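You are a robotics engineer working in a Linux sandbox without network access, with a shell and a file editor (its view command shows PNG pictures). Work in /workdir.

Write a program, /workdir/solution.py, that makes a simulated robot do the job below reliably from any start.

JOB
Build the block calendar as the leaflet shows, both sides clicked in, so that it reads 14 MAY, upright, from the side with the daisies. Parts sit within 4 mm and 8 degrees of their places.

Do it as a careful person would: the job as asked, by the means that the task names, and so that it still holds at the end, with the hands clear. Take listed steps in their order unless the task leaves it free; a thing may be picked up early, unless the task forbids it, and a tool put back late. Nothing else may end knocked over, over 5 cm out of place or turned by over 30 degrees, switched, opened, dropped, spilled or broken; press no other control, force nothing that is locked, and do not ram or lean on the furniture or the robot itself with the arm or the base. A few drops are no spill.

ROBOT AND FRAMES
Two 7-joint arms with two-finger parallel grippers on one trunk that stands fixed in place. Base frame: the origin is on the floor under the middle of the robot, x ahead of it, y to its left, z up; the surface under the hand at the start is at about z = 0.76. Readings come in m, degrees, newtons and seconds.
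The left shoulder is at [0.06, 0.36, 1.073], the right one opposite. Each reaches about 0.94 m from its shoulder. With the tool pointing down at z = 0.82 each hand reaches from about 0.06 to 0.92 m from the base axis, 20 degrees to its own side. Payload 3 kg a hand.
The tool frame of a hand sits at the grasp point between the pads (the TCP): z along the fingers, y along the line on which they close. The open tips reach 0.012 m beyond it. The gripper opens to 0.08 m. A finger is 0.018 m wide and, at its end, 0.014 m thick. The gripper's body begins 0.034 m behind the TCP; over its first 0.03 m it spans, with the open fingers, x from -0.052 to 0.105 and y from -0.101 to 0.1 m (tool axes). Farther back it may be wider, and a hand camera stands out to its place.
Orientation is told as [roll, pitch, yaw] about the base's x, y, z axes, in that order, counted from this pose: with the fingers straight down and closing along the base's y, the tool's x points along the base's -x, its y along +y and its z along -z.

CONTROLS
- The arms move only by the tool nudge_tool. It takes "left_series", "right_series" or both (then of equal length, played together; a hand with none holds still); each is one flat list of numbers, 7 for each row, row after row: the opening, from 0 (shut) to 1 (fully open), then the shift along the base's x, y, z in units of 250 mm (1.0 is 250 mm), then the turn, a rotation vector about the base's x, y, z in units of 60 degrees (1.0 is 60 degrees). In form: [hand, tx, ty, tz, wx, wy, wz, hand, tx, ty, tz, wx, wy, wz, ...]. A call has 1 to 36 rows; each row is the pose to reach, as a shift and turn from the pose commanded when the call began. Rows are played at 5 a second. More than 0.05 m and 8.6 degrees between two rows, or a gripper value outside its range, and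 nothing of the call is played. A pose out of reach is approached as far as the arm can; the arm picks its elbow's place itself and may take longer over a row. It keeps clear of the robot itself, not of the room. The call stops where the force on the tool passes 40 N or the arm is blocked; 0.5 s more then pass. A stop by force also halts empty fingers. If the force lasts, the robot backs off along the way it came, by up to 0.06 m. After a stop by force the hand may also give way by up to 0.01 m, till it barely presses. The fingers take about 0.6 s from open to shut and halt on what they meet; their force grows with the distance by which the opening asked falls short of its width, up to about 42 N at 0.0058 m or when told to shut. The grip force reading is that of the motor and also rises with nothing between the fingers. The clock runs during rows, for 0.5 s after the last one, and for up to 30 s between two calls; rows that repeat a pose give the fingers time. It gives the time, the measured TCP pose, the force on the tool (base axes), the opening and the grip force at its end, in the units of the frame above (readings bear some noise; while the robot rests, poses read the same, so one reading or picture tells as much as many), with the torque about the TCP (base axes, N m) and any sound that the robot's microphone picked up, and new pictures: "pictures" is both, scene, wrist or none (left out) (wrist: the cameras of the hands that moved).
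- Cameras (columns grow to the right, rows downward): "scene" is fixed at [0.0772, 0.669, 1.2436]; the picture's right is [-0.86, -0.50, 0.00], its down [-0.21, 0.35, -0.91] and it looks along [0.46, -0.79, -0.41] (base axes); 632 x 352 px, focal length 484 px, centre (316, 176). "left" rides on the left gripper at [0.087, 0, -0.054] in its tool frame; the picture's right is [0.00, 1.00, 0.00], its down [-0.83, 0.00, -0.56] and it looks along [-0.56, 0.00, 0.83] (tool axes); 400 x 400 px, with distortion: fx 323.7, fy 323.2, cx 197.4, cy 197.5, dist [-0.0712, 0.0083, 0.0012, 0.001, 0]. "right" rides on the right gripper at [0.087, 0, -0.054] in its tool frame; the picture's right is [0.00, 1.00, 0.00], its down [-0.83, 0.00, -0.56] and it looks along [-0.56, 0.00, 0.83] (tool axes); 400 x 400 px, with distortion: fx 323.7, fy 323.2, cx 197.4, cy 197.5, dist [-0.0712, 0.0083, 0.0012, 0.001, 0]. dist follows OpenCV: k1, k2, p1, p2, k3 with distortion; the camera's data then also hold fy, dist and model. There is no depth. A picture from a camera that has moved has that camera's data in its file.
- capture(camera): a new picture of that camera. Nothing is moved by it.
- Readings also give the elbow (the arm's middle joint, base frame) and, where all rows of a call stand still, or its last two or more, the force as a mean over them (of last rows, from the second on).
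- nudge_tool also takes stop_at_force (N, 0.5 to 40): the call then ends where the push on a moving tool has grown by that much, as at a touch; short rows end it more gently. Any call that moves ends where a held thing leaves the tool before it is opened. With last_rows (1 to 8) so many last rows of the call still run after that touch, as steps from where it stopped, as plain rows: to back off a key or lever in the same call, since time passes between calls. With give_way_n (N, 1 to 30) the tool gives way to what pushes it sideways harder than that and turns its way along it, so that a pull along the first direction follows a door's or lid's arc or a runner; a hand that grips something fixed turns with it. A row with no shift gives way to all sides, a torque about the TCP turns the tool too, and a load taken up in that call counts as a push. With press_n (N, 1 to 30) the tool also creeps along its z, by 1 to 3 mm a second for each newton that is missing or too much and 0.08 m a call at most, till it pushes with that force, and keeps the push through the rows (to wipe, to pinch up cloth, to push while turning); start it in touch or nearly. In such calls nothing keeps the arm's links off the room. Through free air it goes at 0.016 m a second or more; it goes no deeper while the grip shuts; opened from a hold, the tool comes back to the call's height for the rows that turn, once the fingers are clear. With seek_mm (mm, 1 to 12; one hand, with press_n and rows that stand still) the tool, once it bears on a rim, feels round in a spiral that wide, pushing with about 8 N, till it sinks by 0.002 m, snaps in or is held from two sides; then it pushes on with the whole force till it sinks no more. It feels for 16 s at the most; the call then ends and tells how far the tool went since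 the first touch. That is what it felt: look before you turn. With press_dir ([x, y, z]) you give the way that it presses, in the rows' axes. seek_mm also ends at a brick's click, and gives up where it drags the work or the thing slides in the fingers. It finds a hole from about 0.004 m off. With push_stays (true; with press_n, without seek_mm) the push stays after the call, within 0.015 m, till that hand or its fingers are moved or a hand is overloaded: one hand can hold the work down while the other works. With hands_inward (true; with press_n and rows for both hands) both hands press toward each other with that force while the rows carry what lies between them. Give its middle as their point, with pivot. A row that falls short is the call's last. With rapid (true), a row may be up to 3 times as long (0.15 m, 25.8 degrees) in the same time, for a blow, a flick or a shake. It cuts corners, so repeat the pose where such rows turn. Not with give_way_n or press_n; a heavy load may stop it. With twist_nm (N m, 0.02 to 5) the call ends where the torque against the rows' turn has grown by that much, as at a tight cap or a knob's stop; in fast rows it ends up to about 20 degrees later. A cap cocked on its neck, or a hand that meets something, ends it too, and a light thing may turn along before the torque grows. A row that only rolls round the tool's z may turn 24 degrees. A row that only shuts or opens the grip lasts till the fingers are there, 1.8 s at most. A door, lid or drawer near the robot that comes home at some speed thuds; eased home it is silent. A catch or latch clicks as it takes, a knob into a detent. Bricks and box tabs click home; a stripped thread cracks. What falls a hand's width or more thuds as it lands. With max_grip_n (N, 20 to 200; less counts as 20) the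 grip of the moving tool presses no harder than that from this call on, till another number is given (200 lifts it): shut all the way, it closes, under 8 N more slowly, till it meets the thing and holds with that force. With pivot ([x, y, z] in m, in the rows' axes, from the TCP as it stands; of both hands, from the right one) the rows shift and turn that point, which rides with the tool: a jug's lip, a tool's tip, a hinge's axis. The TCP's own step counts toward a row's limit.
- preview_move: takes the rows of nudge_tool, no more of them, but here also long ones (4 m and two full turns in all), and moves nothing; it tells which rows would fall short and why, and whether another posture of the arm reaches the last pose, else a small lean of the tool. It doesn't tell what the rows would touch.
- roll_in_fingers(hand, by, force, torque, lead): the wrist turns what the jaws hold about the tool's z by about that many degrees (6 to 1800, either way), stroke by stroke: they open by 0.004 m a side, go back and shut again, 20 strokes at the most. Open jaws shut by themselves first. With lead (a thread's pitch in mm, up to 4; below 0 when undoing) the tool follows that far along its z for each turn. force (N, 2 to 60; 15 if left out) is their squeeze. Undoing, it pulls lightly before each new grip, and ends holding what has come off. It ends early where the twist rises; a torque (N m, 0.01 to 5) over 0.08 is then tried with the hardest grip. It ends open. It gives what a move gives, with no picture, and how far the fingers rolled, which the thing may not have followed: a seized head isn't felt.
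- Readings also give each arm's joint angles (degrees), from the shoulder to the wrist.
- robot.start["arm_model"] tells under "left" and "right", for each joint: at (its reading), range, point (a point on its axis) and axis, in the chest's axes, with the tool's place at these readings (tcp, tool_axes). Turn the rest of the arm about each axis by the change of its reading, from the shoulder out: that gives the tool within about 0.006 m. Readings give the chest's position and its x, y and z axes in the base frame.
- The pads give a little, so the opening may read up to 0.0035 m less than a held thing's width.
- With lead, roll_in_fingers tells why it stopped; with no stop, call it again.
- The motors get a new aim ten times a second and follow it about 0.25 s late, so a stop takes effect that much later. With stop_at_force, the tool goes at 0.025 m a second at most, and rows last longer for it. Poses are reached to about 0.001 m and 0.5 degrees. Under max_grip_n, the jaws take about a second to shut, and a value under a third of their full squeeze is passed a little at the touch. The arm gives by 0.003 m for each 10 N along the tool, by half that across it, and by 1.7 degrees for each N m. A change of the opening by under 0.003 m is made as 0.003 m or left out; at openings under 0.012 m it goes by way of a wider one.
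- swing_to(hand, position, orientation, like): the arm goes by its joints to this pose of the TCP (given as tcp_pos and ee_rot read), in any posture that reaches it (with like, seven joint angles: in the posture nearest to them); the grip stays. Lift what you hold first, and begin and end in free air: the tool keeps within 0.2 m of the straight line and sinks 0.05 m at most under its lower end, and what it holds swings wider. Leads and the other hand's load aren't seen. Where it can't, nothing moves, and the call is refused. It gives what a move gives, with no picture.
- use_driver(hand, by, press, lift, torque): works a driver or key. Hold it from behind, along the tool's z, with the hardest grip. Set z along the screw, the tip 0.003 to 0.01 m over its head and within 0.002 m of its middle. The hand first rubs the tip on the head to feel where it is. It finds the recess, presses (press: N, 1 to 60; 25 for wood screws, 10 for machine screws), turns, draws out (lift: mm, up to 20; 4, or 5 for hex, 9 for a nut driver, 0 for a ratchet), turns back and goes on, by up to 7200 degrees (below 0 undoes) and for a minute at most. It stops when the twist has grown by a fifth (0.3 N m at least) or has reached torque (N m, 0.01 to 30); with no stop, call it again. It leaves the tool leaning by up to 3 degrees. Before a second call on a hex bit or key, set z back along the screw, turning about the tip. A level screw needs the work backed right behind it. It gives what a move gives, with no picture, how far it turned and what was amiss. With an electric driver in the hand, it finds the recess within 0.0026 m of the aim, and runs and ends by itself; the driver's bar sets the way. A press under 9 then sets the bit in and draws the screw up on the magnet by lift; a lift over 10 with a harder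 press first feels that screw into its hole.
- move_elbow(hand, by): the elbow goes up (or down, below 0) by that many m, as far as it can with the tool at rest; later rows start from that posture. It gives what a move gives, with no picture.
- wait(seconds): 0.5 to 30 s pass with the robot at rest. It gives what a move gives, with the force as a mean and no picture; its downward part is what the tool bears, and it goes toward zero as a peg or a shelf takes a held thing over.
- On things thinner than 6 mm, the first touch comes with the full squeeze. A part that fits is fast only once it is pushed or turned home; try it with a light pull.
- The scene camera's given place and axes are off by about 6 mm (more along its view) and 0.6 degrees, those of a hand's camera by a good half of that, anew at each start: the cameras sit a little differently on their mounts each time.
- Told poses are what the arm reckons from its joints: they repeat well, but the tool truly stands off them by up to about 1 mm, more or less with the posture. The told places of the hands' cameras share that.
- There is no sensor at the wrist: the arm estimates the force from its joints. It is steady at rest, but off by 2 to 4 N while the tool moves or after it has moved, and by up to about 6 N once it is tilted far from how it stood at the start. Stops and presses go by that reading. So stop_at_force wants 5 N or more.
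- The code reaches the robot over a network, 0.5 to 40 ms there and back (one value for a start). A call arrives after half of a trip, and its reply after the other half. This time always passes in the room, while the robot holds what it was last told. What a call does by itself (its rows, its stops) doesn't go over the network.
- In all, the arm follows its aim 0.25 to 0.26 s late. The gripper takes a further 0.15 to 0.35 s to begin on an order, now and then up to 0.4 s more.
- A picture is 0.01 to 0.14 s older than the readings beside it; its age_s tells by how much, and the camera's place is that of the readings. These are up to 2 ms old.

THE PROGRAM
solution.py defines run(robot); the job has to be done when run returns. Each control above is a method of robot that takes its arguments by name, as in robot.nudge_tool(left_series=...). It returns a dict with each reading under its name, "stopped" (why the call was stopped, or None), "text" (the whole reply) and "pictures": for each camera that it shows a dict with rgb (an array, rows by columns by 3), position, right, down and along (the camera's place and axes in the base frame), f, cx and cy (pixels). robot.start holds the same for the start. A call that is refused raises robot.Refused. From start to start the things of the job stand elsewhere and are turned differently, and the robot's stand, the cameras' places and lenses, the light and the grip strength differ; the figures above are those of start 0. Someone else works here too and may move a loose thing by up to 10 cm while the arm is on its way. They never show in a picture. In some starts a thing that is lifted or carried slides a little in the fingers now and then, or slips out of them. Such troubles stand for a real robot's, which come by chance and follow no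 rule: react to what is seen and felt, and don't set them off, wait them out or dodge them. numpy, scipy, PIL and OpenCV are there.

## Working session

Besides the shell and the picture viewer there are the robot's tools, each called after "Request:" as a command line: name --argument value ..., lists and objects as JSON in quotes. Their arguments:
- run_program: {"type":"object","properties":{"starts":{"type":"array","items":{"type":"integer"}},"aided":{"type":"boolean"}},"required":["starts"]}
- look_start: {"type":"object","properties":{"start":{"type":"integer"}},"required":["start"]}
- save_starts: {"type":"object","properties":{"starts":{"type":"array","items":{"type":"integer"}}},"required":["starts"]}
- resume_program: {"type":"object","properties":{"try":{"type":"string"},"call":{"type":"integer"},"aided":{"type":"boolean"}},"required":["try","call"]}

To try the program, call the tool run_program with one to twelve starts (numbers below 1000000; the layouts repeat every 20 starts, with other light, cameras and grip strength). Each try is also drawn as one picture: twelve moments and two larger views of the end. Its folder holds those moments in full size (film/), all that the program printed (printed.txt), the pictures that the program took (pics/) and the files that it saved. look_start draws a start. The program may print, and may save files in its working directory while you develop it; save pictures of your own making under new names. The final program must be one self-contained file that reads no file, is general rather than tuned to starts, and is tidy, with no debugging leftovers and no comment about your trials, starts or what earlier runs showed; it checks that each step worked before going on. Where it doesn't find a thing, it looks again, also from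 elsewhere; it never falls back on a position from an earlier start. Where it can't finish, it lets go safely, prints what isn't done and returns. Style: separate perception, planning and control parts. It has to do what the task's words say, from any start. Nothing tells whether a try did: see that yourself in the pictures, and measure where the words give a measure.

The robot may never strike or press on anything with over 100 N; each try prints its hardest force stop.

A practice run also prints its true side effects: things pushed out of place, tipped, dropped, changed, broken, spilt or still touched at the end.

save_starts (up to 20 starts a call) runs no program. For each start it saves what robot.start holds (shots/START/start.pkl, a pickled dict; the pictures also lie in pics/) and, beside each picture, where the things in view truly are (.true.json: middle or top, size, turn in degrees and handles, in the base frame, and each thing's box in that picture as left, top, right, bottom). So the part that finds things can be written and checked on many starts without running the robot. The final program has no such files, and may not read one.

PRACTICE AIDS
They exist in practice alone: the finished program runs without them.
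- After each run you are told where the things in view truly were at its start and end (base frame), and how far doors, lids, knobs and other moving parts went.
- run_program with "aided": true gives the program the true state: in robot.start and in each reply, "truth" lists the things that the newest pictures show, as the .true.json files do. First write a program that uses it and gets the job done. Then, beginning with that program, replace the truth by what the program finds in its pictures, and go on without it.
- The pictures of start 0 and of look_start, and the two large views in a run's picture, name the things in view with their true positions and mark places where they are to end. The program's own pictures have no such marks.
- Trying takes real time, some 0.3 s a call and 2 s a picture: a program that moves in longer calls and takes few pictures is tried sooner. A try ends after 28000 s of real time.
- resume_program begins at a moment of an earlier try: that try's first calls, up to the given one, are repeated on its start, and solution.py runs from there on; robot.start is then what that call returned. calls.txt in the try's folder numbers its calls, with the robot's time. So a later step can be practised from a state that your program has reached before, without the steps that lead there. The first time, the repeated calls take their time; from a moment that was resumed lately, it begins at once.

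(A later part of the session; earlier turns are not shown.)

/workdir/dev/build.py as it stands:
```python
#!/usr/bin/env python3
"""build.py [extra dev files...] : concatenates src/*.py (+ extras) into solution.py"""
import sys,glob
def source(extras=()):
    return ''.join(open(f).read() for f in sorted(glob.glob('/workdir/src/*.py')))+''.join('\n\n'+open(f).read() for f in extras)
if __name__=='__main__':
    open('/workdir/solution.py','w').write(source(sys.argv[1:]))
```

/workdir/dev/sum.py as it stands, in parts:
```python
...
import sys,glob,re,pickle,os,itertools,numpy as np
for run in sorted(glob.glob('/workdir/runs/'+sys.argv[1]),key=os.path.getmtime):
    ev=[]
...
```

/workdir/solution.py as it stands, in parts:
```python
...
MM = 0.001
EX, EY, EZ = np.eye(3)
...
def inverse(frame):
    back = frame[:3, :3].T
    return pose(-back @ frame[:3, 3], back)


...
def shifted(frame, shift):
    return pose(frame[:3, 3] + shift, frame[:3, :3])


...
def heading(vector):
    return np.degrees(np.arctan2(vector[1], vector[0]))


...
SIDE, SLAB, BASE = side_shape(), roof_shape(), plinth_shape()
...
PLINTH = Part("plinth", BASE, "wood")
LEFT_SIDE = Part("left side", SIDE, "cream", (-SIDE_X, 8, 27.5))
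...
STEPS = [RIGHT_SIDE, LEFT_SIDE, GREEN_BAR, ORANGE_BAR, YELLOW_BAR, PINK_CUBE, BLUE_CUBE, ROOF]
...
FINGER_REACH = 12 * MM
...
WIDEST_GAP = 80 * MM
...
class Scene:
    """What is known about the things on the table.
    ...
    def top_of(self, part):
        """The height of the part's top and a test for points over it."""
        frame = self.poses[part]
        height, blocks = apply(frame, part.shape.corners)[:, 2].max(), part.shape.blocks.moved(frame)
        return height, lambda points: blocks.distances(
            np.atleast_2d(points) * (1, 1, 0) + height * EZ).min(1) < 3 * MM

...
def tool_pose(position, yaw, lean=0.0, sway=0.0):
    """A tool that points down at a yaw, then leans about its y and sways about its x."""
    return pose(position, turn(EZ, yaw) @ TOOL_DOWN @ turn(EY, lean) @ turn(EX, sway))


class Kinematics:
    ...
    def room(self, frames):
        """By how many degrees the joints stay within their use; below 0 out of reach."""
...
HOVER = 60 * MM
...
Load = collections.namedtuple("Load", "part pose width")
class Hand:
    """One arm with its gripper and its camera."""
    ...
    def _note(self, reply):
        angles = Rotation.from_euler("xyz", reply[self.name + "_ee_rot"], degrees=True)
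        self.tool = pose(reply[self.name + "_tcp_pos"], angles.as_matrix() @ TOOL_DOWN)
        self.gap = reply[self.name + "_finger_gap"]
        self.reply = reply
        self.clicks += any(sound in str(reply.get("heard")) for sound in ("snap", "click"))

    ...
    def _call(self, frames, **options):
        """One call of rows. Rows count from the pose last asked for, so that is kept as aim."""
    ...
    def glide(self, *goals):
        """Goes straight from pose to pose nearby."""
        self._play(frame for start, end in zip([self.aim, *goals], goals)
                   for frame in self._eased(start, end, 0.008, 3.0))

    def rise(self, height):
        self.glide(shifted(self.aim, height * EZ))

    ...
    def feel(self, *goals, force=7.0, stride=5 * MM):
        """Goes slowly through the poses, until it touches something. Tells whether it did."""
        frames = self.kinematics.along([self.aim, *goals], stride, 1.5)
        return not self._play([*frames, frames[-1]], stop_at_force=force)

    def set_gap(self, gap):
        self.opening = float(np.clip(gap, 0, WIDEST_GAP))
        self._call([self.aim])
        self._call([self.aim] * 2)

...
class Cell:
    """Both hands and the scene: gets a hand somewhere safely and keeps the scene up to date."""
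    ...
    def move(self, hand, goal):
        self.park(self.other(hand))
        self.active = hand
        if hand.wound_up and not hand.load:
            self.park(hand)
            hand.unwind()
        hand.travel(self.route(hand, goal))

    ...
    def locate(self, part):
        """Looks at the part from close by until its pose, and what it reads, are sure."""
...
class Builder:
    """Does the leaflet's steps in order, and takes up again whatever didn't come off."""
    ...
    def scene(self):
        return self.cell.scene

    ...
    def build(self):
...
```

```bash
cd /workdir; sed -i "s#^for run in sorted(glob.glob('/workdir/runs/'+sys.argv\[1\]),key=os.path.getmtime):#for run in sorted((r for r in glob.glob('/workdir/runs/'+sys.argv[1]) if os.path.exists(r+'/trace.txt')),key=os.path.getmtime):#" dev/sum.py; python3 dev/sum.py '02[3-8]*' | cut -c1-260
```

```text
024_start12 171 |  yell 142.0/48 pink 250.4/-2 blue 118.3/-20 cale 326.9/8 | 95 there is no way to move green bar x13; 170 Not finished, as there is no way to move green bar. Not in place: green bar, orange bar, yellow bar, pink cube, blue cube, roof; 
024_start13 308 |  yell 0.4/0 pink 0.9/0 blue 0.9/0 cale 145.8/-2 | 127 hand touched something above orange bar x7; 235 yellow bar isn't where it was; 306 no hand gets a view x13; 306 Not finished, as no hand gets a view. Not in place: roof; 
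024_start0 354 |  yell 201.3/0 pink 113.3/-107 blue 343.8/140 cale 216.0/18 | 119 left side slip; 164 left side isn't seen well enough x5; 342 no hand gets a view x7; 352 Not finished, as no hand gets a view. Not in place: left side, green bar, orange bar, yel
024_start8 347 |  yell 0.4/0 pink 1.3/0 blue 1.8/0 cale 1.0/0 | 298 blue cube doesn't go down into its place; 
024_start18 356 |  yell 0.4/0 pink 1.2/1 blue 2.1/-1 cale 1.0/0 | 258 blue cube slip; 304 blue cube doesn't go down into its place; 
024_start10 402 |  yell 0.4/0 pink 2.1/0 blue 1.1/0 cale 1.1/0 | 99 green bar isn't where it was; 225 pink cube doesn't go down into its place x3; 369 roof doesn't go down into its place; 
026_start13 261 |  yell 0.4/0 pink 1.1/0 blue 1.1/0 cale 0.4/0 | 
026_start6 279 |  yell 1.2/0 pink 0.8/0 blue 1.0/0 cale 0.1/0 | 
026_start12 303 |  yell 0.4/0 pink 1.3/0 blue 1.5/0 cale 0.0/0 | 98 there is no way to move green bar; 105 there is no room for fingers at green bar; 169 orange bar isn't where it was; 
026_start0 313 |  yell 0.4/0 pink 0.8/0 blue 1.8/0 cale 1.5/0 | 270 blue cube isn't where it was; 
026_start7 496 |  yell 1.2/0 pink 0.8/0 blue 2.1/0 cale 0.0/0 | 98 fingers didn't close on green bar; 196 yellow bar slip; 307 roof slip x2; 357 roof isn't seen well enough; 376 there is no way to move roof x6; 450 roof isn't where it was; 455 there is no way 
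026_start5 735 |  yell 0.7/0 pink 1.1/0 blue 0.8/1 cale 237.3/1 | 199 pink cube slip; 270 roof slip; 299 calendar doesn't look as leaflet shows; 358 green bar isn't in sight x13; 734 Not finished, as green bar isn't in sight. Not in place: green bar, orange ba
027_start14 255 |  yell 0.4/0 pink 0.8/0 blue 1.5/-1 cale 0.9/0 | 
027_start16 257 |  yell 0.4/0 pink 0.8/0 blue 0.7/0 cale 0.1/0 | 
027_start17 282 |  yell 0.4/0 pink 1.3/0 blue 1.8/0 cale 1.0/0 | 246 calendar isn't seen well enough; 
027_start15 303 |  yell 0.4/0 pink 1.8/0 blue 1.5/0 cale 0.9/0 | 101 fingers didn't close on green bar; 
027_start11 351 |  yell 0.4/0 pink 1.0/1 blue 2.1/1 cale 1.5/1 | 212 yellow bar isn't where it was; 238 pink cube slip; 293 roof slip; 318 calendar isn't seen well enough; 
027_start9 352 |  yell 0.7/0 pink 0.9/0 blue 1.6/0 cale 0.3/0 | 79 left side slip; 183 orange bar slip; 241 yellow bar isn't where it was; 287 blue cube slip; 
028_start7 313 |  yell 1.1/0 pink 0.8/0 blue 2.5/0 cale 0.0/0 | *78 left side slip; *147 orange bar slip x2; *206 yellow bar slip; 266 blue cube isn't where it was; *282 blue cube slip; 
028_start11 394 |  yell 0.4/0 pink 0.8/0 blue 2.1/0 cale 0.9/0 | 80 left side slip; 101 left side isn't seen well enough x2; 155 there is no way to move left side; 179 left side isn't seen well enough; 324 pink cube slip; 
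028_start17 428 |  yell 0.4/0 pink 1.8/-1 blue 1.3/0 cale 0.7/1 | *80 left side slip; 111 left side isn't seen well enough; 158 there is no way to move left side x3; 186 left side isn't seen well enough; *249 green bar slip; *297 orange bar slip; 
028_start5 888 |  yell 1.1/0 pink 0.8/0 blue 1.5/0 cale 0.0/0 | *59 right side slip; 72 left hand has no clear way; 131 left side slip; 191 green bar slip x2; 286 yellow bar slip; *336 pink cube slip; 367 pink cube isn't seen well enough x9; 723 pink cube isn'
```

```bash
cd /workdir; head -30 dev/x_push.py; echo ------; cat dev/trace.py; echo -----; cat dev/logrobot.py; sed -n 158,166p runs/029_start23/calls.txt | cut -c1-160
```

```text
def run(robot):
    b=Builder(robot); cell=b.cell; cell.survey(); sc=cell.scene; part=GREEN_BAR; hand=cell.hands[1]
    def see():
        pics=[]
        for i in range(2): pics.append(cell.look_at(apply(sc.poses[part],BAR.corners),earlier=pics,without=[part],hands=[hand])); cell.observe(pics[-1:],part)
        return track(part,sc.poses[part],pics,sc).pose
    cell.locate(part); B=see()
    for kind,off,a,sgn in (('back',15,0,1),('back',15,0,-1),('back',0,0,1),('back',15,-22,-1),('pad',15,0,1),('pad',0,0,-1),('pad',15,-22,1)):
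        d=B[:3,0]*np.sign(-B[1,0])*sgn
        F=pose((*B[:2,3],sc.floor),turn(EZ,heading(d)-off)); gap=.04
        y=(a*np.tan(np.radians(off))-6.25/np.cos(np.radians(off))-9*np.tan(np.radians(off))-3)*MM
        y+=-gap/2-.014 if kind=='back' else gap/2+.01
        if kind=='pad': gap=.06
        T=max((F@tool_pose((a*MM,y,.0155),w) for w in (0,180)),key=lambda T:hand.kinematics.room(T)[0])
        cell.move(hand,shifted(T,HOVER*EZ)); hand.set_gap(gap); hand.feel(T); hand.feel(shifted(T,F[:3,1]*.015),stride=.003); hand.glide(shifted(hand.aim,-.002*F[:3,1])); hand.rise(); hand.set_gap(.08)
        sc.poses[part]=shifted(B,F[:3,1]*.011); N=see(); N=part.nearest_variant(N,B)
        tw=twist_between(inverse(F)@B,inverse(F)@N); print(kind,off,a,'dx %.1f dy %.1f dyaw %.1f'%(tw[0]*1e3,tw[1]*1e3,np.degrees(tw[5])))
        B=N; sc.poses[part]=N
------
_run=run
def _f(tw): return ' '.join('%.1f'%v for v in np.r_[tw[:3]*1000,np.degrees(tw[3:])])
def run(robot):
    replay=type(robot).__name__=='Replay'
    if not replay: robot=LogRobot(robot)
    out=open('trace.txt' if not replay else '/tmp/trace.txt','w')
    import builtins
    def P(*a): builtins.print('[%d %.0fs]'%(robot.n,robot.t),*a,file=out,flush=True)
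    globals()['TRACE']=P
    import builtins
    def pr(*a):
        P('>>',*a)
        if 'is in its place' not in a[0] and 'Trying' not in a[0]: builtins.print('[%d]'%robot.n,*a)
    globals()['print']=pr
    def wrap(owner,name,show):
        old=getattr(owner,name) if not isinstance(owner,dict) else owner[name]
        def new(*a,**k):
            r=old(*a,**k); s=show(r,*a,**k)
            if s: P(name,s)
            return r
        if isinstance(owner,dict): owner[name]=new
        else: setattr(owner,name,new)
    g=globals(); S=lambda s:'s%.2f c%.2f v%.2f n%.0f'%(s.support,s.colour,s.in_view,s.length)
    wrap(g,'track',lambda r,p,guess,*a: r.in_view>.3 and (p is g.get('WANTED') or r.in_view>.8 and r.merit<.6) and '%s %s d %s'%(p.name,S(r),_f(twist_between(guess,r.pose))))
    wrap(g,'search_calendar',lambda r,pic,sc:'%s d %s'%(S(r),_f(twist_between(sc.poses[PLINTH],r.pose))))
    wrap(g,'search_gift_box',lambda r,pics,sc:'%s at %s'%(S(r),r.pose is not None and (r.pose[:3,3].round(4),heading(r.pose[:,0]))))
    wrap(g,'track_calendar',lambda r,guess,pics,sc,*a: r.in_view>.3 and not a and '%s d %s'%(S(r),_f(twist_between(sc.poses[PLINTH],r.pose))))
    wrap(g,'track_load',lambda r,p,guess,pic,sc:'%s %s d(tool) %s'%(p.name,S(r),_f(twist_between(inverse(pic.tool)@guess,inverse(pic.tool)@r.pose))))
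    wrap(g,'search',lambda r,p,*a: r.merit>.25 and '%s %s dbt%.2f at %s'%(p.name,S(r),r.doubt,r.pose[:3,3].round(3)))
    wrap(g,'search_tumbled',lambda r,p,guess,pics,sc:'%s %s dbt%.2f n=%d at %s tilt %.0f d %s'%(p.name,S(r),r.doubt,len(pics),r.pose[:3,3].round(3),tilt(r.pose),_f(twist_between(guess,least_turned(r.pose@p.shape.symmetries,guess)))))
    wrap(Hand,'unwind',lambda r,h:'%s q %s'%(h.name,h.reply[h.name+'_joint angles']))
    wrap(Cell,'hunt',lambda r,c,p:'%s lead %s'%(p.name,c.scene.poses[p][:3,3].round(3)))
    wrap(g,'read_marks',lambda r,p,f,*a:'%s lead %.2f turned %.0f'%(p.name,r[1],distance_and_angle(f,r[0])[1]))
    wrap(Mount,'calibrate',lambda r,m,*a:'%s %s'%(r is not None,_f(twist_between(np.eye(4),m.correction))))
    wrap(Builder,'sits',lambda r,b,p,*a:'%s %s off %s'%(p.name,r,_f(b.scene.misplacement(p))))
    wrap(Hand,'feel',lambda r,h,*a,**k:'%s %s z %.4f err %s F %s %s'%(h.name,r,h.tool[2,3],_f(twist_between(a[-1],h.tool)),h.reply[h.name+'_force'],h.reply.get('heard','')))
    wrap(Hand,'seek',lambda r,h,*a,**k:'%s %s z %.4f F %s %s %s'%(a,k,h.tool[2,3],h.reply[h.name+'_force'],h.reply.get('heard',''),(h.reply['stopped'] or '')[:90]))
    wrap(Hand,'_call',lambda r,h,fr,**k:(not r) and 'press_n' not in k and 'was asked' not in str(h.reply['stopped']) and '%s %s | %s q %s'%(h.name,(h.reply['stopped'] or 'short')[:110],_f(twist_between(fr[-1],h.tool)),h.reply[h.name+'_joint angles']))
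    wrap(Hand,'set_gap',lambda r,h,gap: gap==0 and '%s %.1f %.0fN q %s'%(h.name,h.gap*1000,h.reply[h.name+'_grasp_force'],np.round(h.reply[h.name+'_joint angles'])))
    oldo=Cell.observe
    snaps=open('scenes.pkl' if not replay else '/tmp/scenes.pkl','wb')
    def observe(c,pics,wanted=None):
        sc=c.scene; _pickle.dump((robot.n,sc.board,{p.name:f for p,f in sc.poses.items()},[p.name for p in sc.built],[p.name for p in sc.read],[h.mount.correction for h in c.hands],sc.gift_box,[h.load and (h.load.part.name,h.load.pose,h.load.width) for h in c.hands]),snaps); snaps.flush()
        g['WANTED']=wanted; return oldo(c,pics,wanted)
    Cell.observe=observe
    wrap(Builder,'looks_right',lambda r,b,p,pics: '%s %s %s'%(p.name,r,[round(mark_evidence(p.shape,b.scene.poses[p],m,q,view_blockers(b.scene,[p])),2) for m in p.marks[:1] for q in pics]))
    old=Builder.transfer
    def transfer(b,part,options):
        if options:
            t=options[0]; d=lambda T:'%s yaw %.0f tilt %.0f'%(T[:3,3].round(3),np.degrees(tool_yaw(T)),np.degrees(np.arccos(-T[2,2])))
            P('TRANSFER',part.name,t.hand.name,'w%.0f'%(t.width*1000),(t.grasp[:3,3]*1000).round(0),d(b.scene.poses[part]@t.grasp),'->',d(t.target@t.grasp),t.final)
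        return old(b,part,options)
    Builder.transfer=transfer
    oldi=Builder.__init__
    def init(b,r): oldi(b,r); g['BUILDER']=b
    Builder.__init__=init
    _run(robot)
-----
import pickle as _pickle, time as _time
class LogRobot:
    """dev only: records every call so that a try can be replayed offline"""
    def __init__(s,robot):
        s.r=robot; s.start=robot.start; s.Refused=robot.Refused; s.f=open('log.pkl','wb'); s.n=0; s.truth=robot.start.get('truth'); s.t=0
        _pickle.dump(s.strip(robot.start),s.f)
    def strip(s,rep):
        rep=dict(rep)
        rep['pictures']={k:{a:b for a,b in v.items() if a!='rgb'} for k,v in (rep.get('pictures') or {}).items()}
        return rep
    def note(s,**k): _pickle.dump(('note',s.n,k,None),s.f); s.f.flush()
    def __getattr__(s,name):
        def call(**k):
            s.n+=1
            try: rep=getattr(s.r,name)(**k)
            except s.Refused as e:
                print('REFUSED',s.n,name,e); _pickle.dump((name,s.n,k,str(e)),s.f); raise
            s.truth=rep.get('truth',s.truth); s.t=rep.get('t',s.t)
            _pickle.dump((name,s.n,k,s.strip(rep)),s.f); s.f.flush()
            return rep
        return call
NAMES={'green month bar':GREEN_BAR,'orange month bar':ORANGE_BAR,'yellow month bar':YELLOW_BAR,'pink date cube':PINK_CUBE,'blue date cube':BLUE_CUBE,'calendar roof':ROOF,'calendar plinth':PLINTH}
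def true_scene(truth):
    b=([t for t in truth if t['name']=='teal work board']+[dict(centre=np.array(t['centre'])-[.032,0,0],yaw=-90) for t in truth if t['name']=='calendar plinth']+[dict(centre=np.array(t['centre'])-[.07,.177,0],yaw=-90) for t in sorted(truth,key=lambda t:t['centre'][1]) if t['name']=='calendar side'])[0]
    sc=Scene(pose((*b['centre'][:2],.766),turn(EZ,b['yaw'])))
    sc.poses[PLINTH]=pose(sc.board[:3,3]+[.032,0,.016],turn(EZ,-90))
    sides=sorted([t for t in truth if t['name']=='calendar side'],key=lambda t:t['centre'][1])
    for p,t in zip((RIGHT_SIDE,LEFT_SIDE),sides): sc.poses[p]=pose(np.array(t['centre'])-[0,0,.0013],turn(EZ,t['yaw']))
    for t in truth:
        if t['name'] in NAMES:
            p=NAMES[t['name']]; sc.poses[p]=pose(np.array(t['centre'])+[0,0,.002*(p is PLINTH)],turn(EZ,t['yaw']))
    return sc
158 300.1 s nudge_tool
159 300.1 s capture
160 301.5 s capture
161 306.8 s nudge_tool
162 310.1 s nudge_tool
163 310.1 s capture
164 312.9 s nudge_tool
165 312.9 s capture
166 316.3 s nudge_tool
```

```bash
cd /workdir; cat > dev/resume.py <<'EOF'
def _resume_cell(c,robot):
    """dev only: takes up the logged scene of RESUME=(run, call)"""
    run_,n=RESUME; f=open('/workdir/runs/%s/log.pkl'%run_,'rb'); st=_pickle.load(f); last=st
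    try:
        while True:
            name,k,kw,rep=_pickle.load(f)
            if k<=n and isinstance(rep,dict) and 'left_tcp_pos' in rep: last=rep
    except EOFError: pass
    class S: start=st
    c.hands=[Hand(S,h) for h in('left','right')]
    f=open('/workdir/runs/%s/scenes.pkl'%run_,'rb'); best=None
    try:
        while True:
            s=_pickle.load(f)
            if s[0]>n: break
            best=s
    except EOFError: pass
    B={p.name:p for p in STEPS+[PLINTH]}
    sc=Scene(best[1]); sc.poses={B[k]:v for k,v in best[2].items()}; sc.built=[B[k] for k in best[3]]; sc.read={B[k] for k in best[4]}; sc.gift_box=best[6]
    for h,co,l in zip(c.hands,best[5],best[7]):
        h.robot=robot; h._note(last); h.aim=h.tool; h.opening=min(h.gap,WIDEST_GAP); h.mount.correction=co; h.mount.slack=1.5*MM; h.load=l and Load(B[l[0]],l[1],l[2])
        if l: h.opening=0.
    c.scene=sc; c.active=min(c.hands,key=lambda h:abs(abs(h.tool[1,3]))); c.calendar_strayed=False
Cell.__init__=_resume_cell
Cell.survey=lambda c:None
_bi=Builder.__init__
def _binit(b,r): _bi(b,r); b.clicked={p for p in b.scene.built if p.shape is SIDE}
Builder.__init__=_binit
EOF
cat > dev/mkr.sh <<'EOF'
cd /workdir; echo "RESUME=('$1',$2)" > /tmp/res_cfg.py; shift; shift; python3 dev/build.py dev/logrobot.py /tmp/res_cfg.py dev/resume.py "$@" dev/trace.py; python3 -c "import ast;ast.parse(open('/workdir/solution.py').read())"
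EOF
cat > dev/x_drag.py <<'EOF'
def _xbuild(b):
    cell=b.cell; sc=cell.scene; part=LEFT_SIDE; hand=cell.hands[0]
    def rel(): 
        cell.locate(part); print('plinth',sc.poses[PLINTH][:3,3].round(4),round(heading(sc.poses[PLINTH][:,0]),1),'side',(inverse(sc.poses[PLINTH])@sc.poses[part])[:3,3].round(4))
    rel()
    for ease,d in ((0.0,(0,-.006)),(0.8,(-.006,0)),(1.3,(0,-.006))):
        P=sc.poses[PLINTH]; top=sc.top_of(part)[0]
        T=max((tool_pose((*sc.poses[part][:2,3],top+FINGER_REACH),heading(P[:,0])+w) for w in (0,180)),key=lambda T:hand.kinematics.room(T)[0])
        cell.move(hand,shifted(T,HOVER*EZ)); hand.set_gap(0)
        t=hand.feel(shifted(T,3*MM*EZ),shifted(T,-6*MM*EZ),force=6,stride=2*MM); print('touch',t,round((hand.tool[2,3]-T[2,3])*1000,1),hand.reply['left_force'])
        hand._call([shifted(T,-(2-ease)*MM*EZ)]*3); print('bear',round((hand.tool[2,3]-T[2,3])*1000,1),hand.reply['left_force'])
        hand.glide(shifted(hand.aim,P[:3,:2]@d)); print('drag',round((hand.tool[2,3]-T[2,3])*1000,1),hand.reply['left_force'])
        hand.rise(.05); hand.set_gap(.08); sc.poses[part]=shifted(sc.poses[part],P[:3,:2]@d); rel()
Builder.build=_xbuild
EOF
sh dev/mkr.sh 029_start23 168 dev/x_drag.py
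```

```text
(no output)
```

Request:
resume_program --try "029_start23" --call 168 --aided true

```text
start 23: the program ran to its end; ended at 388 s after 38 calls; force stops 2, the hardest at 106 N; side effects: none; picture: runs/030_start23/film.png
truly, at the start (base frame, m): green month bar middle [0.73, -0.102, 0.772], turned 60.0 degrees; orange month bar middle [0.69, -0.005, 0.772], turned -53.0 degrees; yellow month bar middle [0.545, -0.083, 0.772], turned -56.0 degrees; pink date cube middle [0.657, 0.208, 0.785], turned 41.0 degrees; blue date cube middle [0.655, 0.392, 0.785], turned 167.0 degrees; calendar roof middle [0.57, 0.06, 0.771], turned -90.0 degrees; calendar side middle [0.715, 0.333, 0.809], turned -90.0 degrees; calendar side middle [0.715, 0.287, 0.809], turned -90.0 degrees; teal work board middle [0.645, 0.11, 0.77], turned -90.0 degrees; calendar plinth middle [0.677, 0.11, 0.78], turned -90.0 degrees; long marker cap middle [0.871, 0.432, 0.775], turned 83.0 degrees
truly, at the end (base frame, m): green month bar middle [0.73, -0.102, 0.772], turned 60.0 degrees; orange month bar middle [0.69, -0.005, 0.772], turned -53.0 degrees; yellow month bar middle [0.545, -0.083, 0.772], turned -56.0 degrees; pink date cube middle [0.566, 0.299, 0.785], turned 30.0 degrees; calendar roof middle [0.57, 0.06, 0.771], turned -90.0 degrees; calendar side middle [0.732, 0.212, 0.77], turned 164.0 degrees; calendar side middle [0.685, 0.087, 0.811], turned -93.0 degrees
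truly, parts that move: lemon print bag clip lever turns from 0 (shut) to 20 (open) degrees: -0 at the start, -0 to -0 on the way, -0 at the end; top right drawer cabinet drawer slides from 0 (shut) to 315 (open) mm: 0 at the start, 0 to 0 on the way, 0 at the end; embosser lever turns from -22 (shut) to 2 (open) degrees: -22 at the start, -22 to -22 on the way, -22 at the end
[1] plinth [0.6737 0.1083 0.7811] -90.3 side [-0.0185 -0.0025  0.0042]
[6] touch True 0.8 [-0.2, -0.7, -0.2]
[7] bear 0.8 [-0.9, -1.7, 5.5]
[8] drag 1.0 [1.9, -1.1, 4.7]
[12] plinth [0.6722 0.1082 0.7814] -89.9 side [-0.0187 -0.005   0.0041]
[16] touch True 0.6 [0.3, -1.8, 0.9]
[17] bear 0.6 [0.0, -0.9, 4.7]
[18] drag 23.3 [0.3, -2.2, 0.1]
[25] plinth [0.6722 0.1082 0.7814] -89.9 side [-0.1018  0.0593 -0.0123]
[29] touch True 25.6 [-0.5, -0.2, 0.3]
[30] bear 21.7 [0.4, -1.8, -0.3]
[31] drag 21.6 [0.9, -1.4, 0.1]
[35] plinth [0.6722 0.1082 0.7814] -89.9 side [-0.1014  0.0596 -0.0123]
[35] The calendar is built and reads 14 MAY.
```

```bash
cd /workdir; python3 - <<'EOF'
import pickle
f=open('runs/030_start23/log.pkl','rb'); pickle.load(f)
try:
    while True:
        name,n,k,rep=pickle.load(f)
        if name=='nudge_tool' and n in (6,7,8,16,17,18,19,29,30,31): print(n,{a:b for a,b in k.items() if 'series' not in a},len(k['left_series'])//7,rep['left_tcp_pos'],rep['left_force'],'|',rep['stopped'],'|',rep.get('heard'))
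except EOFError: pass
EOF
cat runs/030_start23/printed.txt | tail -3; cat runs/030_start23/trace.txt | cut -c1-220 | tail -32
```

```text
6 {'stop_at_force': 6} 35 [0.6715, 0.1263, 0.8022] [-0.2, -0.7, -0.2] | stopped in row 32 (left hand): the force on the tool changed by as much as was asked; the commanded pose now lies on the row's line, as far along as the tool got | None
7 {} 3 [0.6715, 0.1267, 0.8022] [-0.9, -1.7, 5.5] | None | None
8 {} 3 [0.6665, 0.1266, 0.8024] [1.9, -1.1, 4.7] | None | None
16 {'stop_at_force': 6} 35 [0.6671, 0.1275, 0.8024] [0.3, -1.8, 0.9] | stopped in row 32 (left hand): the force on the tool changed by as much as was asked; the commanded pose now lies on the row's line, as far along as the tool got | None
17 {} 3 [0.6678, 0.1265, 0.8024] [0.0, -0.9, 4.7] | None | None
18 {} 3 [0.6816, 0.1041, 0.8251] [0.3, -2.2, 0.1] | stopped in row 2 (left hand): the force on the tool passed its limit at 106 N (the readings are from after the stop); the commanded pose is now the measured one | None
19 {} 9 [0.6811, 0.1047, 0.8756] [-0.2, -0.4, 0.3] | None | None
29 {'stop_at_force': 6} 35 [0.7319, 0.21, 0.8111] [-0.5, -0.2, 0.3] | stopped in row 20 (left hand): the force on the tool changed by as much as was asked; the commanded pose now lies on the row's line, as far along as the tool got | None
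30 {} 3 [0.7331, 0.2104, 0.8072] [0.4, -1.8, -0.3] | stopped in row 2 (left hand): the force on the tool passed its limit at 40 N (the readings are from after the stop); the commanded pose is now the measured one | None
31 {} 3 [0.7268, 0.2114, 0.8071] [0.9, -1.4, 0.1] | None | None
[31] drag 21.6 [0.9, -1.4, 0.1]
[35] plinth [0.6722 0.1082 0.7814] -89.9 side [-0.1014  0.0596 -0.0123]
[35] The calendar is built and reads 14 MAY.
[7 337s] >> bear 0.8 [-0.9, -1.7, 5.5]
[8 338s] >> drag 1.0 [1.9, -1.1, 4.7]
[12 343s] track_calendar s0.95 c0.84 v1.36 n81 d -1.5 -0.1 0.3 0.2 0.0 0.4
[12 343s] search green bar s0.80 c0.70 v0.41 n4 dbt0.03 at [ 0.724 -0.093  0.771]
[12 343s] track left side s1.00 c0.91 v1.00 n33 d 1.9 0.0 0.3 0.2 -0.0 0.2
[12 343s] >> plinth [0.6722 0.1082 0.7814] -89.9 side [-0.0187 -0.005   0.0041]
[15 347s] set_gap left 0.0 18N q [ -4.  37.  28. 104. -23.  45. -54.]
[16 354s] feel left True z 0.8024 err -0.0 0.7 6.6 -0.2 -0.1 0.2 F [0.3, -1.8, 0.9] 
[16 354s] >> touch True 0.6 [0.3, -1.8, 0.9]
[17 355s] >> bear 0.6 [0.0, -0.9, 4.7]
[18 356s] _call left stopped in row 2 (left hand): the force on the tool passed its limit at 106 N (the readings are from after the | 14.1 -28.6 23.6 -2.4 -3.7 -0.2 q [-1.1, 42.2, 25.4, 101.0, -25.9, 38.2, -52.3]
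[18 356s] >> drag 23.3 [0.3, -2.2, 0.1]
[22 360s] track_calendar s0.46 c0.69 v1.56 n93 d 5.4 2.4 -0.3 -0.2 0.0 -2.9
[22 360s] track left side s0.27 c0.02 v1.00 n32 d -3.6 0.5 -0.1 -0.2 0.0 -1.4
[22 360s] search left side s0.54 c0.89 v0.51 n7 dbt0.29 at [ 0.761 -0.233  0.765]
[24 364s] track_calendar s0.42 c0.73 v1.12 n67 d 5.1 2.5 -0.3 -0.2 -0.1 -2.8
[24 364s] track left side s0.30 c0.26 v0.97 n24 d 0.8 -5.7 -10.8 0.0 -0.0 -2.1
[24 364s] search left side s0.87 c0.92 v1.00 n34 dbt0.00 at [0.731 0.21  0.769]
[24 364s] track left side s0.87 c0.92 v1.00 n34 d -0.0 -0.0 -0.0 0.4 -1.9 -0.0
[25 364s] track_calendar s0.45 c0.74 v1.27 n76 d 5.1 2.4 -0.3 -0.2 -0.1 -2.8
[25 364s] track left side s0.87 c0.92 v1.00 n34 d 0.0 -0.0 -0.0 -0.0 -0.0 0.0
[25 364s] >> plinth [0.6722 0.1082 0.7814] -89.9 side [-0.1018  0.0593 -0.0123]
[28 370s] set_gap left 0.0 22N q [ -8.  44.  25.  93. -22.  48. -64.]
[29 375s] feel left True z 0.8111 err 0.6 -0.1 31.6 -0.2 -0.4 0.0 F [-0.5, -0.2, 0.3] 
[29 375s] >> touch True 25.6 [-0.5, -0.2, 0.3]
[30 376s] _call left stopped in row 2 (left hand): the force on the tool passed its limit at 40 N (the readings are from after the  | 1.8 0.3 22.4 -0.1 -0.6 0.0 q [-7.2, 47.4, 23.0, 92.5, -24.1, 44.6, -63.5]
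[30 376s] >> bear 21.7 [0.4, -1.8, -0.3]
[31 377s] >> drag 21.6 [0.9, -1.4, 0.1]
[35 382s] track_calendar s0.38 c0.70 v0.85 n51 d 5.5 2.2 -0.1 -0.2 -0.1 -3.0
[35 382s] track left side s0.94 c0.89 v1.00 n35 d 6.3 -0.4 -0.0 0.1 0.0 -0.1
[35 382s] >> plinth [0.6722 0.1082 0.7814] -89.9 side [-0.1014  0.0596 -0.0123]
[35 382s] >> The calendar is built and reads 14 MAY.
```

```bash
cd /workdir; python3 - <<'EOF'
import glob,cv2,numpy as np
fs=sorted(glob.glob('runs/030_start23/pics/*left.png'),key=lambda f:int(f.split('/')[-1].split('_')[0]))[-8:]
print(fs)
ims=[cv2.resize(cv2.imread(f),(300,300)) for f in fs]
while len(ims)<8: ims.append(ims[0]*0)
cv2.imwrite('dev/m.png',np.vstack([np.hstack(ims[:4]),np.hstack(ims[4:])]))
EOF
```

```text
['runs/030_start23/pics/215_left.png', 'runs/030_start23/pics/226_left.png', 'runs/030_start23/pics/228_left.png', 'runs/030_start23/pics/229_left.png', 'runs/030_start23/pics/240_left.png']
```

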